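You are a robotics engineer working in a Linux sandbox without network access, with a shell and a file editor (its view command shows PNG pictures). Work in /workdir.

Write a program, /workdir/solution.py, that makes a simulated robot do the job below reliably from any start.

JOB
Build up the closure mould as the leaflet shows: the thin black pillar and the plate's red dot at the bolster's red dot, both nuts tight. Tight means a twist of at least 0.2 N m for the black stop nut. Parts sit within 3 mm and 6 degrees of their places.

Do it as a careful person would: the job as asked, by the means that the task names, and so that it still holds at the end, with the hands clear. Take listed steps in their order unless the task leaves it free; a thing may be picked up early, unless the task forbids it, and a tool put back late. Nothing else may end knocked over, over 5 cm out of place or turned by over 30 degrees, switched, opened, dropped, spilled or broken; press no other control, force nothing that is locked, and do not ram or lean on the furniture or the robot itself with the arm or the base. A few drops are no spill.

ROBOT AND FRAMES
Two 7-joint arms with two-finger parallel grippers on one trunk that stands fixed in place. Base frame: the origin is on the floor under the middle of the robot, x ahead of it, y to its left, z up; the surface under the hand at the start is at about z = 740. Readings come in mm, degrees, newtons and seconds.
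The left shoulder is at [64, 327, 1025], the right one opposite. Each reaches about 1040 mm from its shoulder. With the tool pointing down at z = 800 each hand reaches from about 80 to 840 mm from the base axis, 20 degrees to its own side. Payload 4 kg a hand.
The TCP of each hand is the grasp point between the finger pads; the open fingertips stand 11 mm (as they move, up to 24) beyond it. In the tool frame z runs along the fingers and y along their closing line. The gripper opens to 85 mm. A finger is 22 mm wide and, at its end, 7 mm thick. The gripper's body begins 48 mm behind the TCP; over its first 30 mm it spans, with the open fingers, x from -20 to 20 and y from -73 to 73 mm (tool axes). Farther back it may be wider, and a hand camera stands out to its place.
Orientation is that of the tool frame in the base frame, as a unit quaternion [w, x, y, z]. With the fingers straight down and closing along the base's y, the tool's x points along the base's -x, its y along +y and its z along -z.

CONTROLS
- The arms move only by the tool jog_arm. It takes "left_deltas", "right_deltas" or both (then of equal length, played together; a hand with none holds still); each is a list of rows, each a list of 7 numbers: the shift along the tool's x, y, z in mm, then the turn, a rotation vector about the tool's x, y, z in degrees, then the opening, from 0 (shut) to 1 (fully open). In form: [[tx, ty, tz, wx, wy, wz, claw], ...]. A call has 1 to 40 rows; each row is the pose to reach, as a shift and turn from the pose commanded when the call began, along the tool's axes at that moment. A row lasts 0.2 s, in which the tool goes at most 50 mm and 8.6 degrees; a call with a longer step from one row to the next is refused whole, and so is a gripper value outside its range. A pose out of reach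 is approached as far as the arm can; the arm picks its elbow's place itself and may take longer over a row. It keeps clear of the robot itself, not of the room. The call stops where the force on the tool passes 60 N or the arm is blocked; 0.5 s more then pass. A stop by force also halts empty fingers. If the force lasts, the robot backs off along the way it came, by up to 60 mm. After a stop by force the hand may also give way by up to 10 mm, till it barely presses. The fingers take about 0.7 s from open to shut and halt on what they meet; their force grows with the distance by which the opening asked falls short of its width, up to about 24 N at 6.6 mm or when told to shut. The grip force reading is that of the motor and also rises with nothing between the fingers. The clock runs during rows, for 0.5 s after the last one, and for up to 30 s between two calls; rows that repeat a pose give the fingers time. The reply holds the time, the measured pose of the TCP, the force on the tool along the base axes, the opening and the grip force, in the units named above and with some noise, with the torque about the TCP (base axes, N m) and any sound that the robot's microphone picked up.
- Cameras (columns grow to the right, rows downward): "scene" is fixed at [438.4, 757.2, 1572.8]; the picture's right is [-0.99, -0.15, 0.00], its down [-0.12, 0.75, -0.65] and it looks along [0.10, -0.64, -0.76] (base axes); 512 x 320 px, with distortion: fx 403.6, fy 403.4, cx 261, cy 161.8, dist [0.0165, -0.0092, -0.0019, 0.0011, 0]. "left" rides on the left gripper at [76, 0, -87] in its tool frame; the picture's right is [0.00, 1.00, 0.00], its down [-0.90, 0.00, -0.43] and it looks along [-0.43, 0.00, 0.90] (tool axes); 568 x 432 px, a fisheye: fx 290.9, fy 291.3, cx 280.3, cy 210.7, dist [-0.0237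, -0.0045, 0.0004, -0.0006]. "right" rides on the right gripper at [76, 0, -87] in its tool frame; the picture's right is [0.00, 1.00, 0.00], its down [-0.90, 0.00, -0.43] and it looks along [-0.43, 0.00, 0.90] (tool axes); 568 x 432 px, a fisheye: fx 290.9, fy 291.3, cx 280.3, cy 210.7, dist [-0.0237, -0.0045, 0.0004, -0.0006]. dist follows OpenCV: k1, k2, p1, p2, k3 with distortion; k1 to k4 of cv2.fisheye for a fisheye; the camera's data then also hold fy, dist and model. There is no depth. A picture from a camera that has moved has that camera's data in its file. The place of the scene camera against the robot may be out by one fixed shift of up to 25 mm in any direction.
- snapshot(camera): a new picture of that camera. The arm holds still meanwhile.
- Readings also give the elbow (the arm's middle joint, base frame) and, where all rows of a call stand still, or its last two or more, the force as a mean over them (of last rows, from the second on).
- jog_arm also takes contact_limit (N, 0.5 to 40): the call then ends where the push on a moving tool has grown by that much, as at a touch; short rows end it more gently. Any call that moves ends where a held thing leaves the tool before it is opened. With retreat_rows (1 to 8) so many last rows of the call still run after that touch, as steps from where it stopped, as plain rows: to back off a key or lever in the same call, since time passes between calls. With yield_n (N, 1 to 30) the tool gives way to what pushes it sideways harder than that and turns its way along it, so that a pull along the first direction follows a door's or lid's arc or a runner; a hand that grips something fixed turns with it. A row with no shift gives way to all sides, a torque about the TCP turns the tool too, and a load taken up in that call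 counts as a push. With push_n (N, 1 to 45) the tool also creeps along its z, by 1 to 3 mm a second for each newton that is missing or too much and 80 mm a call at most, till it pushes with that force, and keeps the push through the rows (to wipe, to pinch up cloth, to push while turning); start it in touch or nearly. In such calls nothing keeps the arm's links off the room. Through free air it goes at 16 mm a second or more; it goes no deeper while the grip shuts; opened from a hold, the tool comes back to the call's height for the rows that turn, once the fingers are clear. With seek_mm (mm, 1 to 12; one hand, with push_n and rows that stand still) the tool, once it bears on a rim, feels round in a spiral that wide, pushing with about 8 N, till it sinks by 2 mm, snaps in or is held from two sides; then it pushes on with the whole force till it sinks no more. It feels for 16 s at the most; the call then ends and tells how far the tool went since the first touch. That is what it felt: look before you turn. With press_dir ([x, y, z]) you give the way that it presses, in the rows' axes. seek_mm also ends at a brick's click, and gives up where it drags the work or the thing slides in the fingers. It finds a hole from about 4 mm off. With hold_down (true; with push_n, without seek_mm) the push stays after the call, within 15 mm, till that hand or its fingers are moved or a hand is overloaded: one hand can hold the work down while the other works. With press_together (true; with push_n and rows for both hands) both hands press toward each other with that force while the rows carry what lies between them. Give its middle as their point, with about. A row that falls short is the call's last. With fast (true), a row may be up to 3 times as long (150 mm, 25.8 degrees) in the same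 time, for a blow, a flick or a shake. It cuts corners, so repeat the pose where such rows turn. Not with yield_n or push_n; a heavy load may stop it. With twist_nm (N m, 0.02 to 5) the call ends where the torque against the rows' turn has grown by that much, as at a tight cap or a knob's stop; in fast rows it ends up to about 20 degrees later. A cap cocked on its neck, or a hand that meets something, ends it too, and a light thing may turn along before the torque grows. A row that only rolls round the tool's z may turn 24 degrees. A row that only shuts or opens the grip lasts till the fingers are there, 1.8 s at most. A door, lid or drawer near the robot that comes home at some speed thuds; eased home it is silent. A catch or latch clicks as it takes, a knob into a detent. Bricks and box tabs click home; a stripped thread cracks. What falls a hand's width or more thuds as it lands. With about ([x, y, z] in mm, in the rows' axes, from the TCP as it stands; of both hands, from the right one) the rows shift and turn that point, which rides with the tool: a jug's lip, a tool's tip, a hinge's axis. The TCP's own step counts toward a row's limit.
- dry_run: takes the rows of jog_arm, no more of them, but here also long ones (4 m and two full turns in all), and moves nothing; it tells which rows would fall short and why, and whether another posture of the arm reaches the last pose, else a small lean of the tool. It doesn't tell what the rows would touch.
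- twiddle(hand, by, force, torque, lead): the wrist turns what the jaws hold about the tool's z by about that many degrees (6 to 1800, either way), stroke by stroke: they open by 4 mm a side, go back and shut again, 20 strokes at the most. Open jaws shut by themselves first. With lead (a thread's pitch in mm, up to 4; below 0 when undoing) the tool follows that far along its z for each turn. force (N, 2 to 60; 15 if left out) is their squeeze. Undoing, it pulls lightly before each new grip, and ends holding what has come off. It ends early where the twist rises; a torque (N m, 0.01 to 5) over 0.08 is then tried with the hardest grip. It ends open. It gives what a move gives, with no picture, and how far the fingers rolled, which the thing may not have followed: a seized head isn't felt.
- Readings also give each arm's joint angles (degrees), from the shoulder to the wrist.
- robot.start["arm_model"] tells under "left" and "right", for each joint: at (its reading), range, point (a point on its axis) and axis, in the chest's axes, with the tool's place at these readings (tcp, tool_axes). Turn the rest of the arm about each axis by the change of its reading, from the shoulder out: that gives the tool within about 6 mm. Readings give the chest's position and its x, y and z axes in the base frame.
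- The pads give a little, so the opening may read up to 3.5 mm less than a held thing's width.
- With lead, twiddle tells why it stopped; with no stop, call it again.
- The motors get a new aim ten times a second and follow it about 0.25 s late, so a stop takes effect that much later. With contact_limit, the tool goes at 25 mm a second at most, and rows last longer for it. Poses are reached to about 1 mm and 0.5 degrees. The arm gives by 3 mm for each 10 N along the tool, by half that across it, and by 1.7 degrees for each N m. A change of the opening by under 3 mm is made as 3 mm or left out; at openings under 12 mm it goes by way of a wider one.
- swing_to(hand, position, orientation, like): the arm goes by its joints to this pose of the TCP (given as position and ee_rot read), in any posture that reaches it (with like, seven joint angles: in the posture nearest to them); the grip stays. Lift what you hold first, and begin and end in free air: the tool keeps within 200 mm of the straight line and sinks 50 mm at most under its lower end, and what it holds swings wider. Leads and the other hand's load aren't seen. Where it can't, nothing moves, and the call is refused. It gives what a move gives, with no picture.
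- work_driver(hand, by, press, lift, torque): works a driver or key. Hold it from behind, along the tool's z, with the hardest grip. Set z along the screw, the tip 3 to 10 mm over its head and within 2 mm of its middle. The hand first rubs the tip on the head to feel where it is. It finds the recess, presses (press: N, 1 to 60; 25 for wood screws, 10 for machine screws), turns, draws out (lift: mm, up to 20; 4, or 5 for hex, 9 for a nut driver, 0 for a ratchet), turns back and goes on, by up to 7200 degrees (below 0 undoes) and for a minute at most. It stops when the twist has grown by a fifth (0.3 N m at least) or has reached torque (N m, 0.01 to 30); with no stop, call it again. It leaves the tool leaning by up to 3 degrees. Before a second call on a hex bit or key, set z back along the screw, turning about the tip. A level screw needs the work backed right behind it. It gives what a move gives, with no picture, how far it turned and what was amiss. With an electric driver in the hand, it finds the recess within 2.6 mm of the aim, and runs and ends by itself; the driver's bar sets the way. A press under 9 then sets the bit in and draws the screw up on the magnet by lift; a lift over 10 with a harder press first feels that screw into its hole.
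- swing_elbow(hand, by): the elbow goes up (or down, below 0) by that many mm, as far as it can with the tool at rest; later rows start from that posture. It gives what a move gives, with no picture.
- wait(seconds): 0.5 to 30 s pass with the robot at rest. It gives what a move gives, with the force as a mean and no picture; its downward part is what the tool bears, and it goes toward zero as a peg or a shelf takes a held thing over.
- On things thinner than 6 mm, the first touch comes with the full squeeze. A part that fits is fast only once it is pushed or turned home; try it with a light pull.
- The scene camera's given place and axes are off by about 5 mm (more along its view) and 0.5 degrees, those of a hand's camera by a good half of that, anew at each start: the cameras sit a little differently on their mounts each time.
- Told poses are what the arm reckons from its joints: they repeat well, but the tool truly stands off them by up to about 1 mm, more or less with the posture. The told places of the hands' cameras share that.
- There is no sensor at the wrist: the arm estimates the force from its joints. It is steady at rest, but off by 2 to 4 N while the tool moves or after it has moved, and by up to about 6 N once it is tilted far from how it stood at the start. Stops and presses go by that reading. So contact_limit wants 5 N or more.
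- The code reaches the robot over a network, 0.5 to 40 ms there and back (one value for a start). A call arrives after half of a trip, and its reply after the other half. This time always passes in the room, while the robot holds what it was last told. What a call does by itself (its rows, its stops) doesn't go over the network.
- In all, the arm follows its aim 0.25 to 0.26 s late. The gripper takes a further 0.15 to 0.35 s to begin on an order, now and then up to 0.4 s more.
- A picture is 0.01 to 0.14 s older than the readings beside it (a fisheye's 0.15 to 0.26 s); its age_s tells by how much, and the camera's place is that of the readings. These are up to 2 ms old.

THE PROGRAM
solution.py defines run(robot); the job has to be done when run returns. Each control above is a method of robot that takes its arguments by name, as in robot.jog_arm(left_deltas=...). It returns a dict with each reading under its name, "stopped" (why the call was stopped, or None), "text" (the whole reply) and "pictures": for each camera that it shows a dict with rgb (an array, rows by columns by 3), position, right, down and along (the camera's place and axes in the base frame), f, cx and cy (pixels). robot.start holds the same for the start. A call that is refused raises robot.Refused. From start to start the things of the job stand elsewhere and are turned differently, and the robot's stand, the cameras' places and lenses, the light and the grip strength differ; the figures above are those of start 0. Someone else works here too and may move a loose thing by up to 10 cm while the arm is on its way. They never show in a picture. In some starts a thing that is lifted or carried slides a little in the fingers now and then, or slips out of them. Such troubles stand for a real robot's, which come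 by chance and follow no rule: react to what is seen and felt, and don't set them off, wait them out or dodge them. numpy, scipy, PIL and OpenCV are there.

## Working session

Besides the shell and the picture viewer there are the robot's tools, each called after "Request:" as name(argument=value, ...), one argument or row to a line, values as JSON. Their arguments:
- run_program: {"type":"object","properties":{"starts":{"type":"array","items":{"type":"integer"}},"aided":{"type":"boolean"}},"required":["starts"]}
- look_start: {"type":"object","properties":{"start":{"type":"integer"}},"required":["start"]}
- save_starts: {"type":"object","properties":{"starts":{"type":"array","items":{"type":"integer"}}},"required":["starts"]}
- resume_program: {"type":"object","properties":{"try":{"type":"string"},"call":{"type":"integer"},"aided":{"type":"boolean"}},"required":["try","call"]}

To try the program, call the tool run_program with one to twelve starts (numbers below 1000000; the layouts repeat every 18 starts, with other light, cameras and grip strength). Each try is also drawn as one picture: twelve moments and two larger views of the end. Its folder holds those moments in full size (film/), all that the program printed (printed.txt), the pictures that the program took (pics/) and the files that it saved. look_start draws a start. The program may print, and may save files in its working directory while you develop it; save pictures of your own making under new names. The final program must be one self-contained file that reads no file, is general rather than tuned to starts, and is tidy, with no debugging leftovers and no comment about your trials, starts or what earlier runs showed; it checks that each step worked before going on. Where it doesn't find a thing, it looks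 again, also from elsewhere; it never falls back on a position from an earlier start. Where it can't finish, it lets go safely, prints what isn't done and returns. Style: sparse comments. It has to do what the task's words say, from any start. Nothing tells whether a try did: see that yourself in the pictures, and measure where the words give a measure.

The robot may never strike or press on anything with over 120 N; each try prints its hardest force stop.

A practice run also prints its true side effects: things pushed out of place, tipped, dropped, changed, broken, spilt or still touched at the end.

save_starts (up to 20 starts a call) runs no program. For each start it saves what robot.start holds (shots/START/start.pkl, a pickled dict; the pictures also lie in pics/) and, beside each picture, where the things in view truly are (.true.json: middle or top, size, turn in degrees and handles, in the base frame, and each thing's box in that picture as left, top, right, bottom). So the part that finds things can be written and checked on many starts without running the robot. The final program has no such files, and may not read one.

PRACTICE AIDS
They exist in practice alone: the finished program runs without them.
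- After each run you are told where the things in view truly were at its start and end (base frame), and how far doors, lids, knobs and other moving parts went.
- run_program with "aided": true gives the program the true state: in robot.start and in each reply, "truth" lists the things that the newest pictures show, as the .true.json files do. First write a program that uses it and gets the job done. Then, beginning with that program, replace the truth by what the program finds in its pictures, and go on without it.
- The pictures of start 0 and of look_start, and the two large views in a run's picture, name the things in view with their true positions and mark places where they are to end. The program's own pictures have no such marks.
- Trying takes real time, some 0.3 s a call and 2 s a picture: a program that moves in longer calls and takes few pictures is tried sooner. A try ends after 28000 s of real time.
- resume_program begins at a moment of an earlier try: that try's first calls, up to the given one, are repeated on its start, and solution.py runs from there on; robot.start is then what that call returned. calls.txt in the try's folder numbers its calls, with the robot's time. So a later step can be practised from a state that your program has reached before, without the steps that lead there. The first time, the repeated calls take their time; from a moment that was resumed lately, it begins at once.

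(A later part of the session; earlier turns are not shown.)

View /workdir/v/a.png

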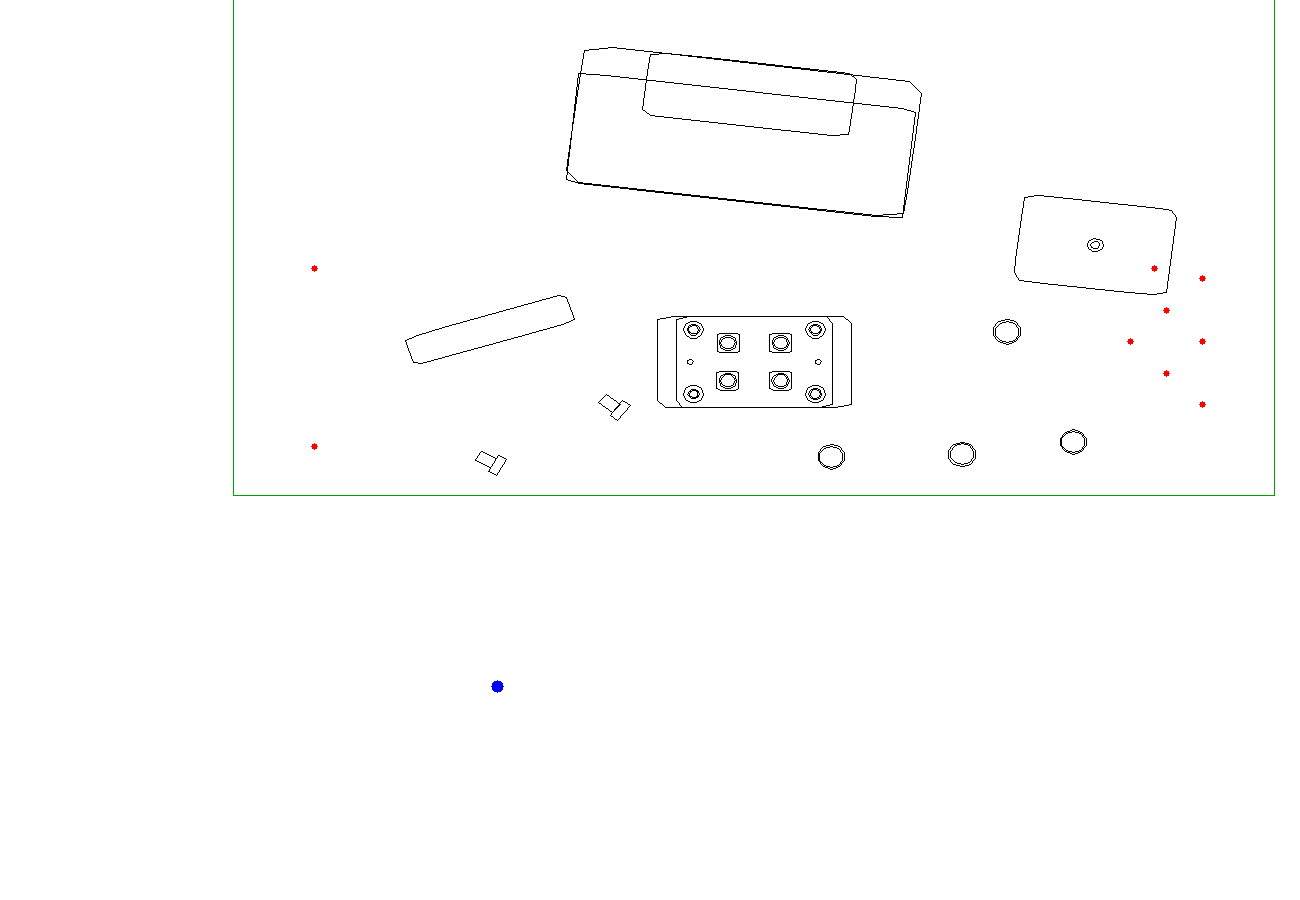

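```bash
cd /workdir/dev; cat p1_geom.py p2_things.py
```

```text
"""Builds up the closure mould: cores, pillars, springs, plate, rings, stop nuts."""
import collections
import contextlib
import copy
import functools
import itertools
import re
from types import SimpleNamespace

import cv2
import numpy as np
from scipy import ndimage
from scipy.spatial.transform import Rotation

TABLE = 740.0
UP = np.array([0.0, 0.0, 1.0])
FLIP = np.diag([1.0, -1.0, -1.0])
CAMERA_AT = np.array([76.0, 0.0, -87.0])
SIGHT = np.array([-0.43, 0.0, 0.9])
USUAL_MAT = (-0.19, -0.13, 5.0)


# ---------------------------------------------------------------- geometry

def turn(vec):
    return Rotation.from_rotvec(vec, degrees=True).as_matrix()


def turn_of(R):
    return Rotation.from_matrix(R).as_rotvec(degrees=True)


def rz(deg):
    c, s = np.cos(np.radians(deg)), np.sin(np.radians(deg))
    return np.array([[c, -s, 0], [s, c, 0], [0, 0, 1.0]])


def wrap(deg, period=360.0):
    return (deg + period / 2) % period - period / 2


def heading(v):
    return float(np.degrees(np.arctan2(v[1], v[0])))


def unit(v):
    return v / (np.linalg.norm(v, axis=-1, keepdims=True) + 1e-12)


def apart(a, b):
    return float(np.hypot(a[0] - b[0], a[1] - b[1]))


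def at(p, z):
    return np.array([p[0], p[1], z], float)


def angle(a, b):
    return float(np.degrees(np.arccos(np.clip(unit(a) @ unit(b), -1, 1))))


def align(a, b):
    """The least turn that takes direction a to direction b."""
    axis = np.cross(a, b)
    return turn(unit(axis) * np.degrees(np.arctan2(np.linalg.norm(axis), np.dot(a, b))))


def tool(az, lean=0.0):
    """Tool pointing down, its camera toward az and its fingers leaning that way."""
    return rz(az) @ turn([0, -lean, 0]) @ FLIP


def split(R):
    """Tool axes as an azimuth and the tilt that is left over."""
    az = heading(align(R[:, 2], -UP) @ R[:, 0])
    return az, turn_of(rz(-az) @ R @ FLIP)


def grid(x0, x1, y0, y1, z, step):
    x, y = np.meshgrid(np.arange(x0, x1, step), np.arange(y0, y1, step))
    return np.stack([x, y, np.full_like(x, z, dtype=float)], -1)


# ---------------------------------------------------------------- pictures

def ramp(v, a, b):
    return np.clip((v - a) / (b - a), 0, 1).astype(np.float32)


class View:
    """One picture with its camera, and colour maps relative to the bench's mat."""

    def __init__(self, pic, mat=None):
        self.rgb = np.asarray(pic['rgb'], np.float32)
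        self.p = np.array(pic['position'], float)
        u, _, vt = np.linalg.svd(np.array([pic['right'], pic['down'], pic['along']], float).T)
        self.R = u @ vt
        self.f = np.array([pic['f'], pic.get('fy', pic['f'])], float)
        self.c = np.array([pic['cx'], pic['cy']], float)
        self.dist = np.array(pic.get('dist', np.zeros(5)), float)
        self.fisheye = pic.get('model') == 'fisheye'
        self.lens = np.zeros(self.rgb.shape[:2], np.float32)
        self.lens[3:-3, 3:-3] = 1
        if self.fisheye:
            rows, cols = np.indices(self.lens.shape)
            self.lens[np.hypot(cols - self.c[0], rows - self.c[1]) > 0.98 * self.f[0]] = 0
        self.open = self.lens.copy()
        self.mat = mat
        self.maps = self.classify()

    def classify(self):
        log = np.log(cv2.GaussianBlur(self.rgb, (0, 0), 0.8) + 8)
        r, b, light = log[..., 0] - log[..., 1], log[..., 2] - log[..., 1], log.mean(2)
        green = (r < -0.06) & (b < 0.1) & (r + b < -0.2) & (light > 4.0)
        if self.mat is not None:
            green &= np.hypot(r - self.mat[0], b - self.mat[1]) < 0.08
        elif green.any():
            # Other greenish tops are bluer than the mat.
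            green &= r - b > np.percentile((r - b)[green], 85) - 0.1
        if green.sum() > 500:
            self.mat = [np.median(m[green]) for m in (r, b, light)]
        r, b, light = (m - level for m, level in zip((r, b, light), self.mat or USUAL_MAT))
        lit, burnt = ramp(light, -0.85, -0.55), ramp(self.rgb.min(2), 225, 240)
        steel = ramp(r, 0.08, 0.16) * ramp(r, 0.4, 0.3) * ramp(b, -0.02, 0.04) * ramp(b, 0.45, 0.35) * lit
        gold = ramp(r - b, 0.25, 0.45) * ramp(b, 0.0, -0.1)
        # Glare bleaches the top of a ring, but not its sides.
        glare = ramp(light, 0.15, 0.3) * ramp(cv2.GaussianBlur(gold, (0, 0), 4), 0.01, 0.05)
        return {'mat': ramp(np.hypot(r, b), 0.14, 0.07) * lit * (1 - burnt),
                'steel': np.maximum(steel, burnt),
                'blue': ramp(b - r, 0.25, 0.45) * ramp(b, 0.25, 0.4),
                'gold': np.maximum(gold, glare),
                'red': ramp(r, 0.35, 0.6) * ramp(b, -0.05, 0.05),
                'dark': ramp(light, -0.4, -0.8) * ramp(b - r, 0.35, 0.2) * ramp(r - b, 0.35, 0.2)}

    def cover(self, balls):
        """Marks the pixels that these balls hide."""
        far = np.linalg.norm(balls[:, :3] - self.p, axis=1)
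        ahead = (balls[:, :3] - self.p) @ self.R[:, 2] > 0.25 * far
        ahead &= far > 2 * balls[:, 3]
        for uv, size in zip(self.project(balls[ahead, :3]), balls[ahead, 3] / far[ahead]):
            cv2.circle(self.open, (int(uv[0]), int(uv[1])), int(1.2 * size * self.f[0] + 9), 0, -1)

    def shifted(self, mount):
        view = copy.copy(self)
        view.p, view.R = self.p + self.R @ mount[:3], self.R @ turn(mount[3:6])
        return view

    def tinted(self):
        """The picture's colours alone, without its light and shade."""
        view = copy.copy(self)
        view.rgb = 300 * (self.rgb + 10) / (self.rgb + 10).mean(2, keepdims=True)
        return view

    def project(self, pts):
        q = (np.asarray(pts, float) - self.p) @ self.R
        k = self.dist
        if self.fisheye:
            r = np.hypot(q[..., 0], q[..., 1]) + 1e-9
            t = np.arctan2(r, q[..., 2])
            t2 = np.minimum(t * t, 2.0)
            s = t * (1 + t2 * (k[0] + t2 * (k[1] + t2 * (k[2] + t2 * k[3])))) / r
            return q[..., :2] * s[..., None] * self.f + self.c
        xy = q[..., :2] / np.maximum(q[..., 2:], 1.0)
        r2 = np.minimum((xy * xy).sum(-1, keepdims=True), 1.5)
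        return xy * (1 + r2 * (k[0] + r2 * k[1])) * self.f + self.c

    def depths(self, things):
        """How far it is to these things at each pixel of a hand's camera."""
        rows, cols = np.indices(self.lens.shape)[:, ::2, ::2]
        xy = (np.stack([cols, rows], -1) + 0.5 - self.c) / self.f
        r = np.linalg.norm(xy, axis=2, keepdims=True)
        t = r / (1 + r ** 2 * (self.dist[0] + r ** 2 * self.dist[1]))
        rays = np.dstack([unit(xy) * np.sin(t), np.cos(t)]) @ self.R.T
        depth = np.full(rows.shape, 1e4, np.float32)
        for thing in things:
            far = np.linalg.norm(thing.middle - self.p)
            cone = rays @ (thing.middle - self.p) > np.sqrt(max(far ** 2 - (thing.size + 3) ** 2, 0))
            aimed, way = rays[cone], np.full(cone.sum(), max(far - thing.size, 0.0))
            for _ in range(18):
                gap = thing.distance(self.p + way[:, None] * aimed)
                way += gap * (gap > 1)
            depth[cone] = np.minimum(depth[cone], np.where(gap < 2, way, 1e4))
        return cv2.resize(depth, self.lens.shape[::-1], interpolation=cv2.INTER_NEAREST)

    def sample(self, img, pts):
        uv = self.project(pts).astype(np.float32)
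        return cv2.remap(img, uv[..., 0], uv[..., 1], cv2.INTER_LINEAR)


def find_bench(views):
    """The way the bench faces, and its extent (near, far, right, left) in axes turned that way."""
    pts = grid(-200, 1400, -1400, 1400, TABLE, 8)
    mat = np.max([v.sample(v.maps['mat'], pts) for v in views], 0) > 0.6
    labels, _ = ndimage.label(ndimage.binary_opening(mat, iterations=3))
    sizes = np.bincount(labels.ravel())[1:]
    xy = pts[np.isin(labels, 1 + np.flatnonzero(sizes > 0.15 * sizes.max()))][:, :2]
    facing = float(max(range(-80, 81), key=lambda a: np.percentile(xy @ rz(a)[:2, 0], 0.3)))
    low, high = np.percentile(xy @ rz(facing)[:2, :2], [0.3, 99.7], axis=0)
    return facing, np.array([low[0], high[0], low[1], high[1]])


# ---------------------------------------------------------------- the things

def rod(r, z0, z1, edges='', x=0.0):
    return SimpleNamespace(x=x, a=r, b=None, z0=z0, z1=z1, edges=edges)


def block(a, b, z0, z1, edges='', x=0.0):
    return SimpleNamespace(x=x, a=a, b=b, z0=z0, z1=z1, edges=edges)


def circle(x, y, z, r, n=28):
    a = np.arange(n) * 2 * np.pi / n
    return np.column_stack([x + r * np.cos(a), y + r * np.sin(a), np.full(n, z), -np.sin(a), np.cos(a), 0 * a])


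def segment(p, q, gap=2.5):
    p, q = np.array(p, float), np.array(q, float)
    n = int(np.clip(np.linalg.norm(q - p) / gap, 1, 24))
    s = (np.arange(n)[:, None] + 1) / (n + 1)
    return np.hstack([p + s * (q - p), np.tile(unit(q - p), (n, 1))])


def oblong(x, y, z, a, b):
    c = [(x + a, y + b, z), (x - a, y + b, z), (x - a, y - b, z), (x + a, y - b, z)]
    return np.vstack([segment(c[i - 1], c[i]) for i in range(4)])


CORNERS = [(-1, -1), (-1, 1), (1, 1), (1, -1)]
POCKETS = [(33.0 * a, 27.0 * b) for a, b in CORNERS]
BORES = [(76.0 * a, 46.0 * b) for a, b in CORNERS]
STUDS = [(-80.0, 0.0), (80.0, 0.0)]
SLOTS = [-78.0, -26.0, 26.0, 78.0]
DECK = 52.0

# Each thing stands on z = 0. Edges to fit: top, bottom, sides; 'o' keeps the outline only.
SOLIDS = {
    'bolster': [block(97.5, 65.5, 0, DECK), block(121, 65.5, 0, 10)] + [rod(4, DECK, DECK + 43, x=x) for x, _ in STUDS],
    'plate': [block(96, 61.5, 0, 10, 't'), rod(5.5, 10, 25), rod(9.8, 25, 43, 't')],
    'rack': [block(105, 20, 0, 30.5, 't')],
    'leaflet': [block(212, 3, 0, 300)],
    'stand': [block(98, 213, 0, 3, x=96), block(45, 130, 0, 180, x=150)],
    'finger': [block(11, 7, 0, 60)],
    'core': [block(13.75, 13.75, 0, 15.5, 'ts'), rod(11, 15.5, 68, 's'), rod(8.95, 68, 72, 't')],
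    'pillar': [rod(6.4, 0, 1.5, 'b'), rod(8, 1.5, 81.5, 's'), rod(6.4, 81.5, 83, 't')],
    'thin pillar': [rod(5.5, 0, 1.5, 'b'), rod(7, 1.5, 81.5, 's'), rod(5.5, 81.5, 83, 't')],
    'spring': [rod(12.6, 2, 23.2, 'tbso')],
    'ring': [rod(15, 0, 8), rod(17.5, 8, 16, 'ts')],
    'nut': [rod(7.7, 0, 22, 'bso'), rod(13.8, 22, 33.7, 'tbso')],
}
MARKS = {
    'bolster': [oblong(x, y, DECK, 15.5, 15.5) for x, y in POCKETS] + [circle(-55.2, -56.2, DECK, 5.3)]
    + [circle(x, y, DECK, 9.1 if k else 8.0) for k, (x, y) in enumerate(BORES)],
    'plate': [circle(x, y, 10, 15.7) for x, y in POCKETS] + [circle(-56.3, -52.5, 10, 5.2)]
    + [circle(x, y, 10, 8.8 if k else 7.8) for k, (x, y) in enumerate(BORES)] + [circle(x, y, 10, 5.2) for x, y in STUDS],
    'leaflet': [segment((x, -3, 0), (x, -3, 297)) for x in (-210, 210)] + [segment((-210, -3, 0), (210, -3, 0))],
    'ring': [circle(0, 0, 16, 11.4)],
}


class Thing:
    def __init__(self, kind, p, R=None):
        self.kind, self.p, self.R = kind, np.array(p, float), np.eye(3) if R is None else R
        self.solids = SOLIDS[kind]
        self.height = max(s.z1 for s in self.solids)
        self.size = max(np.linalg.norm([abs(s.x) + s.a, s.b or 0, self.height / 2]) for s in self.solids)

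    @property
    def yaw(self):
        return heading(self.R[:, 0])

    @property
    def tilt(self):
        return angle(self.R[:, 2], UP)

    @property
    def upright(self):
        return self.tilt < 18

    @property
    def middle(self):
        return self.place([0, 0, self.height / 2])

    def place(self, local):
        return self.p + np.asarray(local, float) @ self.R.T

    def moved(self, p, R):
        other = copy.copy(self)
        other.p, other.R = np.array(p, float), R
        return other

    def flipped(self):
        return self.moved(self.place([0, 0, self.height]), self.R @ FLIP)

    def swung(self, deg):
        return self.moved(self.middle + rz(deg) @ (self.p - self.middle), rz(deg) @ self.R)

    def out_of(self, p, R):
        """This thing, given in the frame (p, R), in the base frame."""
        return self.moved(p + R @ self.p, R @ self.R)

    def into(self, p, R):
        return self.moved((self.p - p) @ R, R.T @ self.R)

    def distance(self, pts):
        q = (pts - self.p) @ self.R
        best = np.inf
        for s in self.solids:
            x, y = q[..., 0] - s.x, q[..., 1]
            d = [np.hypot(x, y) - s.a] if s.b is None else [abs(x) - s.a, abs(y) - s.b]
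            d = np.array(d + [abs(q[..., 2] - (s.z0 + s.z1) / 2) - (s.z1 - s.z0) / 2])
            best = np.minimum(best, np.sqrt((np.maximum(d, 0) ** 2).sum(0)) + np.minimum(d.max(0), 0))
        return best

    def hulls(self, margin=0.0):
        """Points round each solid."""
        return [self.place(np.vstack([circle(s.x, 0, z, s.a + margin, 10) if s.b is None
                                      else oblong(s.x, 0, z, s.a + margin, s.b + margin)[::2]
                                      for z in (s.z0, s.z1 + margin)])[:, :3]) for s in self.solids]

    def skin(self):
        """Points all over the sides."""
        return self.place(np.vstack([circle(s.x, 0, z, s.a, 12) if s.b is None else oblong(s.x, 0, z, s.a, s.b)[::2]
                                     for s in self.solids for z in np.linspace(s.z0, s.z1, int((s.z1 - s.z0) / 8) + 2)])[:, :3])

    def edges(self, eye, others=()):
        """Points and tangents of the edges that can be seen from eye."""
        e = (eye - self.p) @ self.R
        found = list(MARKS.get(self.kind, []))
        for s in self.solids:
            for z in [z for z, key in ((s.z1, 't'), (s.z0, 'b')) if key in s.edges]:
                found.append(circle(s.x, 0, z, s.a, 36) if s.b is None else oblong(0, 0, z, s.a, s.b))
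            if 's' in s.edges and s.b is not None:
                found += [segment((a * s.a, b * s.b, s.z0), (a * s.a, b * s.b, s.z1), 4) for a, b in CORNERS]
            elif 's' in s.edges and np.hypot(e[0], e[1]) > 1.5 * s.a:
                for sign in (-1, 1):
                    rim = rz(heading(e) + sign * np.degrees(np.arccos(s.a / np.hypot(e[0], e[1]))))[:, 0] * s.a
                    found.append(segment(at(rim, s.z0), at(rim, s.z1), 3.5))
        found = np.vstack(found)
        pts, tangents = self.place(found[:, :3]), found[:, 3:] @ self.R.T
        back = unit(eye - pts)
        across = np.cross(back, tangents)
        keep = np.linalg.norm(across, axis=1) > 0.25
        ray = pts[:, None] + np.arange(1.5, 95, 1.5)[:, None] * back[:, None]
        keep &= self.distance(ray).min(1) > -0.3
        for other in others:
            if other.distance(ray[:, ::8]).min() < 10:
                keep &= other.distance(ray).min(1) > 0.7
        if 'o' in self.solids[0].edges:
            line = pts[:, None] + np.arange(-40, 40, 1.0)[:, None] * back[:, None]
            aside = 0.6 * unit(across)[:, None]
            keep &= np.maximum(self.distance(line + aside).min(1), self.distance(line - aside).min(1)) > 0
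        return pts[keep], tangents[keep]


class Mould(Thing):
    """The bolster with the parts built onto it, which are kept in its own frame."""

    def __init__(self, bolster):
        super().__init__('bolster', bolster.p, bolster.R)
        self.built = []

    def pieces(self):
        return [Thing('bolster', self.p, self.R)] + [t.out_of(self.p, self.R) for t in self.built]

    def edges(self, eye, others=()):
        pieces = self.pieces()
        found = [t.edges(eye, [*others, *(o for o in pieces if o is not t)]) for t in pieces]
        return np.vstack([f[0] for f in found]), np.vstack([f[1] for f in found])


# ---------------------------------------------------------------- finding things

def disc(r0, r1, centres=((0, 0),)):
    g = grid(-r1, r1 + 0.1, -r1, r1 + 0.1, 0, min(1.0, r1 / 4))[..., :2].reshape(-1, 2)
    g = g[(np.hypot(*g.T) >= r0) & (np.hypot(*g.T) <= r1)]
    return np.vstack([g + c for c in centres])


def patch(x0, x1, y0, y1):
    return grid(x0, x1 + 0.1, y0, y1 + 0.1, 0, 1.0 if x1 - x0 < 80 else 2.0)[..., :2].reshape(-1, 2)


def frame(a, b, width):
    g = patch(-a - width, a + width, -b - width, b + width)
    return g[(abs(g[:, 0]) > a) | (abs(g[:, 1]) > b)]


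def holed(a, b, holes):
    g = patch(-a, a, -b, b)
    for centres, r in holes:
        g = g[np.linalg.norm(g[:, None] - np.array(centres), axis=2).min(1) > r]
    return g


def pose_on_table(kind, x, y, yaw, tilt=0):
    if kind == 'leaflet':
        return Thing(kind, [x, y, TABLE], rz(yaw) @ turn([-30, 0, 0]))
    thing = Thing(kind, [0, 0, 0], rz(yaw) @ turn([0, tilt, 0]))
    lowest = np.vstack(thing.hulls())[:, 2].min() if tilt else 0
    return thing.moved([x, y, TABLE] - at(thing.middle, lowest), thing.R)


# Looks from above: grid step, yaw step, yaw period and layers of (colour, height, points, weight).
LOOKS = {
    'bolster': (4, 4, 360, [('steel', DECK, holed(94, 62, [(BORES, 11), (POCKETS, 21)]), 0.4),
                            ('dark', DECK, disc(0, 6, BORES), 0.25), ('red', DECK, disc(0, 4, [(-55, -56)]), 0.2),
                            ('mat', 0, frame(135, 95, 12), 0.15)]),
    'plate': (4, 4, 360, [('steel', 10, holed(93, 59, [(BORES, 11), (POCKETS, 18), ([(0, 0)], 20)]), 0.35),
                          ('mat', 10, disc(0, 11, POCKETS), 0.25), ('red', 10, disc(0, 4, [(-56, -52.5)]), 0.2),
                          ('mat', 0, frame(100, 66, 8), 0.2)]),
    'rack': (3, 3, 180, [('steel', 30, holed(103, 18, [([(x, 0) for x in SLOTS], 11)]), 0.6),
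                         ('steel', 30, frame(107, 22, 6), -0.6), ('mat', 0, frame(115, 32, 8), 0.4)]),
    'leaflet': (6, 3, 360, [('steel', 15, patch(-206, 206, 2, 14), 0.4), ('steel', 50, patch(-206, 206, 20, 40), 0.2),
                            ('mat', 0, patch(-210, 210, -16, -4), 0.3),
                            ('mat', 15, np.vstack([patch(216, 230, 0, 16), patch(-230, -216, 0, 16)]), 0.1)]),
    'core': (2, 15, 90, [('steel', 72, disc(0, 9), 0.65), ('steel', 72, disc(13, 17), -0.45),
                           ('steel', 14, holed(13, 13, [([(0, 0)], 12)]), 0.35), ('steel', 14, frame(16, 16, 4), -0.25)]),
    'spring': (1.5, 360, 360, [('blue', 22, disc(9.5, 12.5), 0.6), ('blue', 12, disc(9.5, 12.5), 0.4),
                               ('blue', 12, disc(19, 23), -0.6)]),
    'ring': (1.5, 360, 360, [('gold', 16, disc(12.5, 17), 1.0), ('gold', 12, disc(21, 25), -0.6)]),
    'nut': (1.5, 360, 360, [('dark', 30, disc(6, 13), 0.7), ('dark', 10, disc(0, 7), 0.3),
                            ('dark', 30, disc(16, 20), -0.8)]),
    'lying nut': (2, 12, 360, [('dark', 14, patch(6, 16, -13, 13), 0.5), ('dark', 14, patch(-16, 4, -7, 7), 0.5),
                                ('dark', 14, np.vstack([patch(-17, 2, 10, 15), patch(-17, 2, -15, -10)]), -0.5),
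                                ('dark', 14, frame(20, 17, 4), -0.5)]),
}


def search(views, look, area, facing=0.0, known=(), count=1, least=0.5):
    """The best places for a look within area (in axes turned by facing), with known things blanked out."""
    step, yaw_step, period, layers = LOOKS[look]
    masks = []
    for view in views:
        masks.append(view.open.copy())
        for hull in (h for thing in known for h in thing.hulls(2.0)):
            if ((hull - view.p) @ view.R[:, 2]).max() > 0:
                cv2.fillConvexPoly(masks[-1], cv2.convexHull(view.project(hull).astype(np.int32)), 0)
    size = int(max(np.hypot(*pts.T).max() for _, _, pts, _ in layers) / step) + 2
    x0, x1, y0, y1 = np.array(area) + np.array([-1, 1, -1, 1]) * size * step
    fields = []
    for colour, z, _, _ in layers:
        pts = grid(x0, x1, y0, y1, TABLE + z, step) @ rz(facing).T
        total = weight = 0
        for view, mask in zip(views, masks):
            w = view.sample(mask, pts) * unit(view.p - pts)[..., 2].astype(np.float32) ** 4
            total, weight = total + w * view.sample(view.maps[colour], pts), weight + w
        seen = np.minimum(weight / 0.05, 1)
        fields.append((total / (weight + 1e-6) * seen, seen))
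    best = np.full(fields[0][0].shape, -1.0)
    best_yaw = np.zeros(best.shape)
    for yaw in np.arange(0, period, yaw_step):
        score = 0
        for (_, _, pts, gain), (value, seen) in zip(layers, fields):
            cells = np.rint(pts @ rz(yaw)[:2, :2].T / step).astype(int) + size
            kernel = np.zeros((2 * size + 1, 2 * size + 1), np.float32)
            np.add.at(kernel, (cells[:, 1], cells[:, 0]), 1 / len(pts))
            score = score + gain * cv2.filter2D(value, -1, kernel) / np.maximum(cv2.filter2D(seen, -1, kernel), 0.7)
        best_yaw[score > best] = yaw
        best = np.maximum(best, score)
    best, best_yaw = best[size:-size, size:-size], best_yaw[size:-size, size:-size]
    xy = grid(x0, x1, y0, y1, 0, step)[size:-size, size:-size] @ rz(facing).T
    found = []
    while len(found) < count and best.max() > least:
        k = np.unravel_index(best.argmax(), best.shape)
        thing = pose_on_table(look.replace('lying ', ''), *xy[k][:2], best_yaw[k] + facing, 90 * look.startswith('lying'))
        thing.score = float(best[k])
        found.append(thing)
        best[np.linalg.norm(xy - xy[k], axis=2) < 24] = -1
    return found


def edge_profiles(view, uv, normals, span):
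    """Edge strength along the normals, every half pixel."""
    t = np.arange(-span - 2, span + 2.1, 0.5)
    tangents = normals[:, ::-1] * [1, -1]
    line = uv[:, None] + t[:, None] * normals[:, None]
    colour = 0
    for k in (-1.5, 0, 1.5):
        q = (line + k * tangents[:, None]).astype(np.float32)
        colour = colour + cv2.remap(view.rgb, q[..., 0], q[..., 1], cv2.INTER_LINEAR) / 3
    slope = ndimage.gaussian_filter1d(colour, 1.3, axis=1, order=1)[:, 4:-4] * 2
    grey = slope.mean(2, keepdims=True)
    return np.sqrt(grey[..., 0] ** 2 + 4 * ((slope - grey) ** 2).mean(2))


def fit(thing, views, slack, pivot=None, others=(), masked=True, mount_slack=None):
    """Fits the thing's edges to the pictures.

    slack is the doubt about its pose: three shifts and three turns, about pivot = (point, axes).
    With mount_slack the camera's place on the hand is fitted too.
    Returns the fitted thing, with the share of its edges that were found, and the mount's correction.
    """
    origin, axes = pivot or (thing.middle, np.eye(3))
    sigma = np.r_[slack, np.zeros(6) if mount_slack is None else mount_slack]
    free = np.flatnonzero(sigma)
    rng = np.random.default_rng(0)

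    def posed(u):
        x = np.zeros(12)
        x[free] = u * sigma[free]
        S = turn(axes @ x[3:6])
        return thing.moved(origin + axes @ x[:3] + S @ (thing.p - origin), S @ thing.R), x[6:]

    u, share = np.zeros(len(free)), 0.0
    for span, scatter in ((22, 1.0), (8, 0.25), (4, 0), (2.5, 0), (2, 0)):
        now, mount = posed(u)
        nudged = [posed(u + 0.01 * d) for d in np.eye(len(u))]
        rates, profiles = [], []
        for view in views:
            cam = view.shifted(mount)
            pts, tangents = now.edges(cam.p, others)
            if len(pts) == 0:
                continue
            keep = cam.sample(view.open if masked else view.lens, pts[None])[0] > 0.5
            pts, tangents = pts[keep], tangents[keep]
            if len(pts) == 0:
                continue
            uv = cam.project(pts)
            normals = unit(cam.project(pts + 0.1 * tangents) - uv)[:, ::-1] * [1, -1]
            local = (pts - now.p) @ now.R
            rates.append(np.stack([((view.shifted(m).project(t.place(local)) - uv) * normals).sum(1) * 100
                                   for t, m in nudged], 1))
            profiles.append(edge_profiles(view, uv, normals, span))
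        if sum(map(len, rates)) < 15:
            share = 0.0
            break
        rates, profiles = np.vstack(rates), np.vstack(profiles)
        each = np.arange(len(rates))
        if scatter:
            worth = ndimage.gaussian_filter1d(profiles / (profiles + 8), 2.5 * scatter + 0.5, axis=1)
            worth = np.pad(worth - np.median(worth, axis=1, keepdims=True), ((0, 0), (1, 1)))
            tries = np.zeros((1, len(u)))
            for size, n in ((1.0, 250), (0.4, 50), (0.15, 25), (0.06, 15)):
                tries = np.vstack([tries] + [c + size * scatter * rng.standard_normal((n * (12 // len(tries)), len(u)))
                                             for c in tries])
                cells = np.clip(np.rint(2 * (tries @ rates.T + span)).astype(int) + 1, 0, worth.shape[1] - 1)
                merit = worth[each, cells].mean(1) - 0.004 * ((u + tries) ** 2).sum(1)
                tries = tries[np.argsort(-merit)[:12]]
            u = u + tries[0]
            continue
        offsets = np.arange(-span, span + 0.1, 0.5)
        k = np.clip((profiles * np.exp(-0.5 * (offsets / span) ** 2)).argmax(1), 1, len(offsets) - 2)
        a, b, c = profiles[each, k - 1], profiles[each, k], profiles[each, k + 1]
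        gap = offsets[k] + 0.5 * np.clip(0.5 * (a - c) / np.minimum(a - 2 * b + c, -1e-6), -1, 1)
        trust = ramp(b, 1.5, 6) * (b >= np.maximum(a, c))
        d = np.zeros(len(u))
        for _ in range(6):
            w = trust / (1 + ((gap - rates @ d) / 0.6) ** 2)
            d = np.linalg.solve(rates.T @ (rates * w[:, None]) + np.eye(len(u)), rates.T @ (w * gap) - u)
        u = u + d
        share = float(np.mean((abs(gap - rates @ d) < 1.0) & (trust > 0.4)))
    result, mount = posed(u)
    result.share = share
    return result, mount
```

```bash
cd /workdir/dev; cat p2b_hunt.py p3_arm.py
```

```text
# ---------------------------------------------------------------- finding fallen parts

COLOURS = {'core': 'steel', 'pillar': 'steel', 'thin pillar': 'dark', 'spring': 'blue', 'ring': 'gold', 'nut': 'dark'}
LYING = {'core': 93, 'pillar': 90, 'thin pillar': 90, 'spring': 90, 'ring': 90, 'nut': 90}
HOLES = {'bolster': [oblong(x, y, DECK - 16, 14, 14) for x, y in POCKETS] + [circle(x, y, DECK - 25, 7) for x, y in BORES],
         'rack': [circle(x, 0, 6, 7) for x in SLOTS]}
RIM, FACE = 32, 12


@functools.lru_cache(maxsize=None)
def outlines(kind):
    """Points either side of a part's outline and of its near end's rim, seen from every sixth degree off its axis."""
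    found = []
    for tilt in range(0, 181, 6):
        part, mask = Thing(kind, [0, 0, 0], turn([0, tilt, 0])), np.zeros((400, 400), np.uint8)
        part.p = -part.middle
        for hull in part.hulls():
            cv2.fillConvexPoly(mask, cv2.convexHull(np.rint(4 * hull[:, :2] + 200).astype(np.int32)), 1)
        line = (cv2.findContours(mask, cv2.RETR_EXTERNAL, cv2.CHAIN_APPROX_NONE)[0][0][:, 0] - 200) / 4
        k = np.arange(RIM) * len(line) // RIM
        out = 2.3 * unit(line[(k + 8) % len(line)] - line[k - 8])[:, ::-1] * [-1, 1]
        rays = np.dstack([np.repeat((line[k] - out / 3)[:, None], 100, 1), np.tile(np.arange(50, -50, -1), (RIM, 1))])
        depth = 50 - np.maximum(part.distance(rays), 0).argmin(1)
        end, z = (part.solids[-1], part.height) if tilt < 90 else (part.solids[0], 0)
        found.append(np.vstack([pts for sign in (-1, 1) for pts in (
            np.column_stack([line[k] + sign * out, depth]), part.place(circle(0, 0, z, end.a + 2.3 * sign, FACE)[:, :3]))]))
    return np.array(found, np.float32)


class Relief:
    """The heights at which a falling part meets the bench or these things."""

    def __init__(self, things):
        self.z = np.full((1500, 1500), TABLE, np.float32)
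        for thing in sorted(things, key=lambda t: t.kind != 'bolster'):
            for hull in thing.hulls() if thing.kind != 'leaflet' else []:
                under = cv2.fillConvexPoly(np.zeros(self.z.shape, np.uint8), cv2.convexHull(self.cells(hull)), 1) > 0
                self.z[under] = np.maximum(self.z[under], hull[:, 2].max())
            for hole in HOLES.get(thing.kind, []):
                rim = thing.place(hole[:, :3])
                cv2.fillConvexPoly(self.z, cv2.convexHull(self.cells(rim)), rim[0, 2])
        self.low, self.high = cv2.erode(self.z, np.ones((3, 3))), cv2.dilate(self.z, np.ones((3, 3)))

    @staticmethod
    def cells(pts):
        return np.clip(np.rint(pts[..., :2] / 2 + 750), 0, 1499).astype(np.int32)

    def settle(self, part, middles, axes):
        """Lets these poses down onto the relief; returns their middles and whether they would stay so."""
        spots = [(z - part.height / 2, s.a * share) for s in part.solids
                 for z, share in itertools.product(np.linspace(s.z0, s.z1, int((s.z1 - s.z0) / 12) + 2), (1, -0.6))]
        along, radius = np.array(spots).T
        under = along[:, None] * axes[:, None] + radius[:, None] * unit(axes * axes[:, 2:] - UP)[:, None]
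        x, y = np.moveaxis(self.cells(middles[:, None] + under), -1, 0)
        low, high = self.low[y, x] - under[..., 2], self.high[y, x] - under[..., 2]
        z = np.clip(middles[:, 2], low.max(1) - 1, np.minimum(high.max(1), low.max(1) + 20) + 1)
        borne = high > z[:, None] - 5
        stays = borne[:, along > -8].any(1) & borne[:, along < 8].any(1) | (abs(axes[:, 2]) > 0.99)
        return np.column_stack([middles[:, :2], z]), stays


def grain(rgb):
    """The direction of the edges at each pixel, as cosine and sine of twice their normal's angle."""
    r, g, b = np.moveaxis(np.log(cv2.GaussianBlur(rgb, (0, 0), 0.9) + 20), -1, 0)
    dy, dx = np.gradient(np.dstack([g, 2 * (r - g), 2 * (b - g)]), axis=(0, 1))
    double = np.dstack([(dx * dx - dy * dy).sum(2), (2 * dx * dy).sum(2)])
    return double / ((dx * dx + dy * dy).sum(2, keepdims=True) + 0.035 ** 2)


def distinct(pool, count):
    """The best rows (middle, axis, merit), leaving out near repeats."""
    pool, kept = pool[np.argsort(-pool[:, 6])[:8000]], []
    while len(pool) and len(kept) < count:
        kept.append(pool[0])
        pool = pool[(np.linalg.norm(pool[:, :3] - pool[0, :3], axis=1) > 9) | (pool[:, 3:6] @ pool[0, 3:6] < 0.9)]
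    return np.array(kept).reshape(-1, 7)


class Hunt:
    """Searches pictures for a round part in any pose in which it can rest."""

    def __init__(self, views, kind, known):
        self.views, self.part, self.known, self.relief = views, Thing(kind, [0, 0, 0]), known, Relief(known)
        steel = COLOURS[kind] == 'steel'
        # Weights of edge direction, contrast, colour inside, colour outside and share in sight; then of the end's rim.
        self.weights = np.array([1.2, 0.7, 0.3, -0.2, 0.35, 1.7, 1.15] if steel else [0.5, 0.3, 1, -1, -0.4, 0.3, 0])
        self.least = 0.62 if steel else 0.42
        self.shades, self.cues = [], []
        for view in views:
            depth = view.depths(known)
            new = (cv2.morphologyEx(depth, cv2.MORPH_GRADIENT, np.ones((5, 5))) < 16).astype(np.float32)
            for thing in (t for t in known if t.kind in MARKS or t.kind == 'core'):
                for u, v in view.project(thing.edges(view.p, known)[0]).astype(int):
                    cv2.circle(new, (u, v), 3, 0, -1)
            bare = cv2.erode(depth, np.ones((5, 5))) > 5000
            depth *= cv2.erode(view.depths([t for t in known if t.kind in ('leaflet', 'stand')]), np.ones((7, 7))) > 5000
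            colour = view.maps[COLOURS[kind]]
            if steel:
                colour = np.where(bare, np.maximum(colour, 0.7 * view.maps['dark']), 0.5 * colour)
            edges = cv2.GaussianBlur(grain(view.rgb) * new[..., None], (0, 0), 1.2)
            self.shades.append(np.dstack([np.log(cv2.GaussianBlur(view.rgb, (0, 0), 1.0) + 20), colour]))
            self.cues.append(np.dstack([depth * view.open, new, edges]))

    def seeds(self, pts):
        """Those points which show the part's colour wherever they are in sight."""
        hits, sights = np.zeros(len(pts)), np.zeros(len(pts))
        for view, cues in zip(self.views, self.cues):
            u, v = np.clip(np.rint(view.project(pts)), 0, np.array(view.open.shape[::-1]) - 1).astype(int).T
            seen = cues[v, u, 0] > np.linalg.norm(pts - view.p, axis=1) + 8
            hits, sights = hits + seen * cv2.dilate(view.maps[COLOURS[self.part.kind]], np.ones((3, 3)))[v, u], sights + seen
            keep = sights - hits < 0.3 * len(self.views) + 0.5
            pts, hits, sights = pts[keep], hits[keep], sights[keep]
        return pts[(sights >= 2) & (hits > 0.7 * sights)]

    def merit(self, middles, axes):
        """How well the outlines of these poses show in the pictures."""
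        total, sights = np.zeros(len(middles)), np.zeros(len(middles))
        for view, shades, cues in zip(self.views, self.shades, self.cues):
            uv = view.project(middles)
            shown = np.flatnonzero((abs(uv - view.c) < view.c).all(1))
            if len(shown) == 0:
                continue
            c, axis, uv = middles[shown], axes[shown], uv[shown]
            far = np.linalg.norm(view.p - c, axis=1, keepdims=True).astype(np.float32)
            back = (view.p - c) / far
            cos = np.clip((axis * back).sum(1), -1, 1)
            side = unit(np.cross(back, axis))
            scale = np.stack([view.project(c + d) - uv for d in (np.cross(side, back), side)], 1).astype(np.float32)
            pts = outlines(self.part.kind)[np.rint(np.degrees(np.arccos(cos)) / 6).astype(int)]
            q = uv[:, None].astype(np.float32) + pts[..., :2] @ scale * (far / (far - pts[..., 2]))[..., None]
            inner, outer = np.split(cv2.remap(shades, q, None, cv2.INTER_LINEAR), 2, axis=1)
            a, b = np.split(q, 2, axis=1)
            depth, new, even, odd = np.moveaxis(cv2.remap(cues, (a + b) / 2, None, cv2.INTER_NEAREST), -1, 0)
            seen = (depth > far - pts[:, :RIM + FACE, 2] - 4).astype(np.float32)
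            seen[:, RIM:] *= cos[:, None] ** 2
            x, y = np.moveaxis(b - a, -1, 0)
            along = (even * (x * x - y * y) + odd * 2 * x * y) / (x * x + y * y + 1e-3)
            step = inner[..., :3] - outer[..., :3]
            contrast = abs(step[..., 1]) + 3 * (abs(step[..., 0] - step[..., 1]) + abs(step[..., 2] - step[..., 1]))
            contrast = (contrast / (contrast + 0.25) - 0.3) * new
            terms = [(t * seen)[:, :RIM].sum(1) for t in (along, contrast, inner[..., 3] - 0.5, outer[..., 3] - 0.5, 1)]
            terms += [(t * seen)[:, RIM:].sum(1) for t in (along, contrast)]
            weight = (300 / far[:, 0]) ** 2
            total[shown] += weight * (self.weights @ terms) / RIM
            sights[shown] += weight * (0.5 + 0.5 * seen[:, :RIM].mean(1))
        return total / (sights + 1)

    def rated(self, middles, axes):
        middles, stays = self.relief.settle(self.part, middles, axes)
        return np.column_stack([middles[stays], axes[stays], self.merit(middles[stays], axes[stays])])

    def polished(self, row):
        R = rz(heading(row[3:6])) @ turn([0, angle(row[3:6], UP), 0])
        square, lean = self.part.kind == 'core', 100 / self.part.size
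        fits = []
        for spin in (0, 30, 60) if square else (0,):
            part = self.part.moved(row[:3] - self.part.height / 2 * row[3:6], R @ rz(spin))
            part.score = row[6]
            fits.append(fit(part, self.views, [2, 2, 3, lean, lean, 10 * square], (part.middle, part.R), self.known)[0])
        return max(fits, key=lambda t: t.share)

    def among(self, pts):
        """The likely poses near these points, best first."""
        seeds, rng, part, n = self.seeds(pts), np.random.default_rng(0), self.part, 20000
        if len(seeds) == 0:
            return []
        squash = np.array([[1, 1, 0.05], [1, 1, 0.05], [1, 1, 1], [1, 1, 0.5], [0.002, 0.002, 1]])[np.arange(n) % 5]
        pool = []
        for _ in range(int(np.clip(len(seeds) / 500, 2, 16))):
            middles = seeds[rng.integers(len(seeds), size=n)] + rng.normal(0, 8 if part.height < 30 else 3, (n, 3))
            pool.append(self.rated(middles * [1, 1, 0], unit(rng.normal(size=(n, 3)) * squash)))
        pool = np.vstack(pool)
        for size, kept in ((1.0, 160), (0.7, 80), (0.5, 50), (0.3, 30), (0.2, 20)):
            pool = np.repeat(distinct(pool, kept), 100, 0)
            noise = size * rng.normal(size=(len(pool), 7)) * (np.arange(len(pool)) % 100 > 0)[:, None]
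            pool = self.rated(pool[:, :3] + 3 * noise[:, :3] + 0.12 * part.height * noise[:, 6:] * pool[:, 3:6],
                              unit(pool[:, 3:6] + 5 / part.size * noise[:, 3:6] * (np.arange(len(pool)) % 2)[:, None]))
        found = [self.polished(row) for row in distinct(pool, 10) if row[6] > 0.7 * self.least]
        found.sort(key=lambda t: -t.score - t.share)
        log('  hunt', part.kind, len(seeds), *['%.2f+%.2f(%.0f,%.0f,%.0f t%.0f)' % (t.score, t.share, *t.middle, t.tilt) for t in found[:6]])
        return found


# ---------------------------------------------------------------- the arms

class Astray(Exception):
    """Something is not as it was thought to be, and the spot has to be looked at."""

    def __init__(self, what, spot, yaw=0.0):
        super().__init__(what)
        self.spot, self.yaw = np.array(spot), yaw


class Stuck(Exception):
    """The job cannot go on."""


def tip_length(width):
    """How far the fingertips stand beyond the TCP."""
    return np.sqrt(57.15 ** 2 - (width / 2 - 5.5) ** 2) - 32.8


@functools.lru_cache(maxsize=None)
def hand_balls(width):
    """The hand as balls (x, y, z, radius) in the tool frame."""
    w, t = width / 2, tip_length(width)
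    elbow = (56 + 0.22 * w, -63 - 0.5 * w)
    bars = [((w + 3.5, t - 3.5), (w + 3.5, t - 35), 11, 3.5),
            ((w + 10.5, t - 9), (w + 10.5, t - 37), 10, 3.5),
            ((w + 7, t - 44), (w + 25, t - 49), 14, 7),
            ((w + 7, t - 48), (13, -75), 19.5, 7),
            ((w + 25, t - 49), elbow, 15, 7),
            ((0, -62), (14, -62), 20, 14),
            ((0, -85), (30, -80), 20, 14),
            ((0, -125), (0, -330), 0, 42)]
    balls = [(79, 0, -95, 22), (-48, 0, -90, 17), (-48, 0, -106, 17),
             (56, -26, -152, 24), (56, 0, -152, 24), (56, 26, -152, 24)]
    balls += [(x, y, t - 1, 1) for x in (-10, 10) for y in (w + 1, w + 6, -w - 1, -w - 6)]
    for a, b, half, r in bars:
        for y, z in np.linspace(a, b, int(apart(a, b) / (1.6 * r)) + 2):
            for x in np.linspace(r - half, half - r, int(half / r) + 1) if half else [0]:
                balls += [(x, y, z, r), (x, -y, z, r)] if y else [(x, y, z, r)]
    return np.array(balls, float)


def carried(balls, p, R):
    return np.column_stack([p + balls[:, :3] @ R.T, balls[:, 3]])


class Arm:
    def __init__(self, robot, name):
        self.robot, self.name = robot, name
        self.side = 1 if name == 'left' else -1
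        model, start = robot.start['arm_model'][name], robot.start
        points = np.array(model['point'])
        self.shoulder = np.array(start['chest position']) + at(points[0], points[1][2])
        self.upper = np.linalg.norm(points[3] - points[1])
        self.fore = np.linalg.norm(points[5] - points[3])
        self.hand = np.linalg.norm(np.array(model['tcp']) - points[5])
        self.swing_sign = np.sign(model['axis'][0][2])
        self.roll_sign = -np.sign(np.dot(model['axis'][6], model['tool_axes'][2]))
        self.mount, self.mat = np.zeros(6), View(start['pictures'][name]).mat
        self.opening = 85.0
        self.held, self.gripped = None, 0.0
        self.barred = []
        self.read(start)

    def read(self, reply):
        self.p = np.array(reply[self.name + '_position'], float)
        self.R = Rotation.from_quat(np.roll(reply[self.name + '_ee_rot'], -1)).as_matrix()
        self.width = float(reply[self.name + '_width'])
        self.force = np.array(reply[self.name + '_ft_force'], float)  # dev
        self.joints = np.array(reply[self.name + '_joint angles'], float)
        self.stopped = reply.get('stopped')
        self.aim = self.p, self.R
        self.reply = reply  # dev
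        return reply

    def take(self, held):
        self.held, self.gripped = held, min(self.width, PARTS[held.kind].width)

    def load(self):
        """The held thing in the base frame."""
        return self.held.out_of(self.p, self.R)

    def body(self):
        """Hand and load as balls in the tool frame."""
        if self.held is None:
            return hand_balls(round(min(max(self.width, self.opening), 85)))
        pts = np.vstack(self.held.hulls())
        return np.vstack([hand_balls(round(self.width)), np.column_stack([pts, np.ones(len(pts))])])

    def snap(self):
        view = View(self.robot.snapshot(camera=self.name)['pictures'][self.name], self.mat)
        view.cover(carried(hand_balls(round(min(self.width, 85))), self.p, self.R))
        view.arm = self
        dev_picture(self)  # dev
        return view.shifted(self.mount)

    def wrist(self, p, R):
        return p - self.hand * R[:, 2]

    def bearing(self, p, R):
        return heading(self.wrist(p, R) - self.shoulder)

    def strain(self, p, R):
        """Zero for an easy pose, one at the limit of reach or of a joint, or close to the other arm."""
        wrist = self.wrist(p, R)
        line = wrist - self.shoulder
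        d = np.linalg.norm(line)
        reach = max((d - (self.upper + self.fore - 60)) / 48, (240 - apart(wrist, self.shoulder * [1, -1, 1])) / 50)
        if d > self.upper + self.fore - 2 or d < 280 or any(np.linalg.norm(wrist - w) < 60 for w in self.barred):
            return max(reach, 2.0)
        along = (d * d + self.upper ** 2 - self.fore ** 2) / (2 * d)
        line = line / d
        elbow = line * along + unit(UP - line * line[2]) * np.sqrt(self.upper ** 2 - along ** 2)
        out = unit(at(line, 0))
        slope = np.degrees(np.arcsin(elbow @ out / self.upper))
        fore = unit(line * d - elbow)
        bend = np.degrees(np.arccos(np.clip(fore @ R[:, 2], -1, 1)))
        hinge = unit(np.cross(fore, R[:, 2]))
        twist = np.degrees(np.arccos(np.clip(hinge @ [-out[1], out[0], 0], -1, 1)))
        roll = np.degrees(np.arccos(np.clip(-hinge @ R[:, 1], -1, 1)))
        return max(0.0, reach, (24 - slope) / 14, (40 - bend) / 20, (bend - 95) / 17, (twist - 60) / 45, (roll - 100) / 55)

    def jog(self, poses, **options):
        """Plays (position, axes) rows, given in the base frame."""
        claw = float(np.clip(self.opening / 85, 0, 1))
        for first in range(0, len(poses), 40):
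            chunk, (p, R) = poses[first:first + 40], self.aim
            rows = [[*map(float, R.T @ (q - p)), *map(float, turn_of(R.T @ S)), claw] for q, S in chunk]
            self.read(self.robot.jog_arm(**{self.name + '_deltas': rows}, **options))
            p, R = chunk[-1]
            dev_move(self, p, R, len(chunk), options)  # dev
            stopped = self.stopped
            self.check_grip()
            if stopped or first + 40 < len(poses) and not self.near(p, R, 10):
                return False
            if 'push_n' not in options and self.near(p, R, 2.5):
                # Rows count from the commanded pose, of which the reading is only a rough sign.
                self.aim = p + 0.3 * (self.p - p), turn(0.3 * turn_of(self.R @ R.T)) @ R
        return True

    def check_grip(self):
        if self.held and 'left the tool' in (self.stopped or ''):
            self.read(self.robot.wait(seconds=0.8))
        if self.held and self.width < self.gripped - 6:
            load, self.held = self.load(), None
            log('DROPPED', load.kind, load.middle)
            self.rise(50, step=12.0)
            raise Astray('the %s slipped out of the fingers' % load.kind, load.middle, load.yaw)

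    def near(self, p, R, within):
        return np.linalg.norm(self.p - p) < within and np.linalg.norm(turn_of(self.R.T @ R)) < within * 0.7

    def rows(self, goals, step):
        """Straight rows through the goals, turning the way that keeps the last joint off its stops."""
        poses, (p, R) = [], self.aim
        az, tilt = split(R)
        roll = self.roll_sign * self.joints[6]
        roll += wrap(az - self.bearing(p, R) - roll)
        for q, S in goals:
            new_az, new_tilt = split(S)
            new_roll = wrap(new_az - self.bearing(q, S))
            swing = wrap(self.bearing(q, S) - self.bearing(p, R)) + new_roll - roll
            if abs(wrap(swing)) < 20:
                new_roll, swing = new_roll + wrap(swing) - swing, wrap(swing)
            n = int(max(np.linalg.norm(q - p) / step, np.hypot(swing, np.linalg.norm(new_tilt - tilt)) / 7.5)) + 1
            for s in np.arange(1, n + 1) / n:
                poses.append((p + s * (q - p), rz(az + s * swing) @ turn(tilt + s * (new_tilt - tilt)) @ FLIP))
            p, R, az, tilt, roll = q, S, new_az, new_tilt, new_roll
        return poses

    def go(self, *goals, step=20.0, rest=1, **options):
        poses = self.rows(goals, step)
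        return self.jog(poses + poses[-1:] * rest, **options)

    def settle(self, p, R, step=10.0):
        for _ in range(3):
            if not self.go((p, R), step=step) or self.near(p, R, 1.0):
                break

    def grip(self, opening):
        self.opening = opening
        self.jog([self.aim] * 2)

    def rise(self, by, **options):
        return self.go((self.aim[0] + by * UP, self.aim[1]), **options)

    def unfold(self, p, R):
        """Goes to a pose in the plain elbow-up posture."""
        like = [float(self.swing_sign * self.bearing(p, R)), 30.0, 0.0, 80.0, 0.0, 60.0, 0.0]
        quat = np.roll(Rotation.from_matrix(R).as_quat(), 1)
        try:
            self.read(self.robot.swing_to(hand=self.name, position=p.tolist(), orientation=quat.tolist(), like=like))
        except self.robot.Refused:
            log('swing refused')
            self.go((p, R), step=40.0)
```

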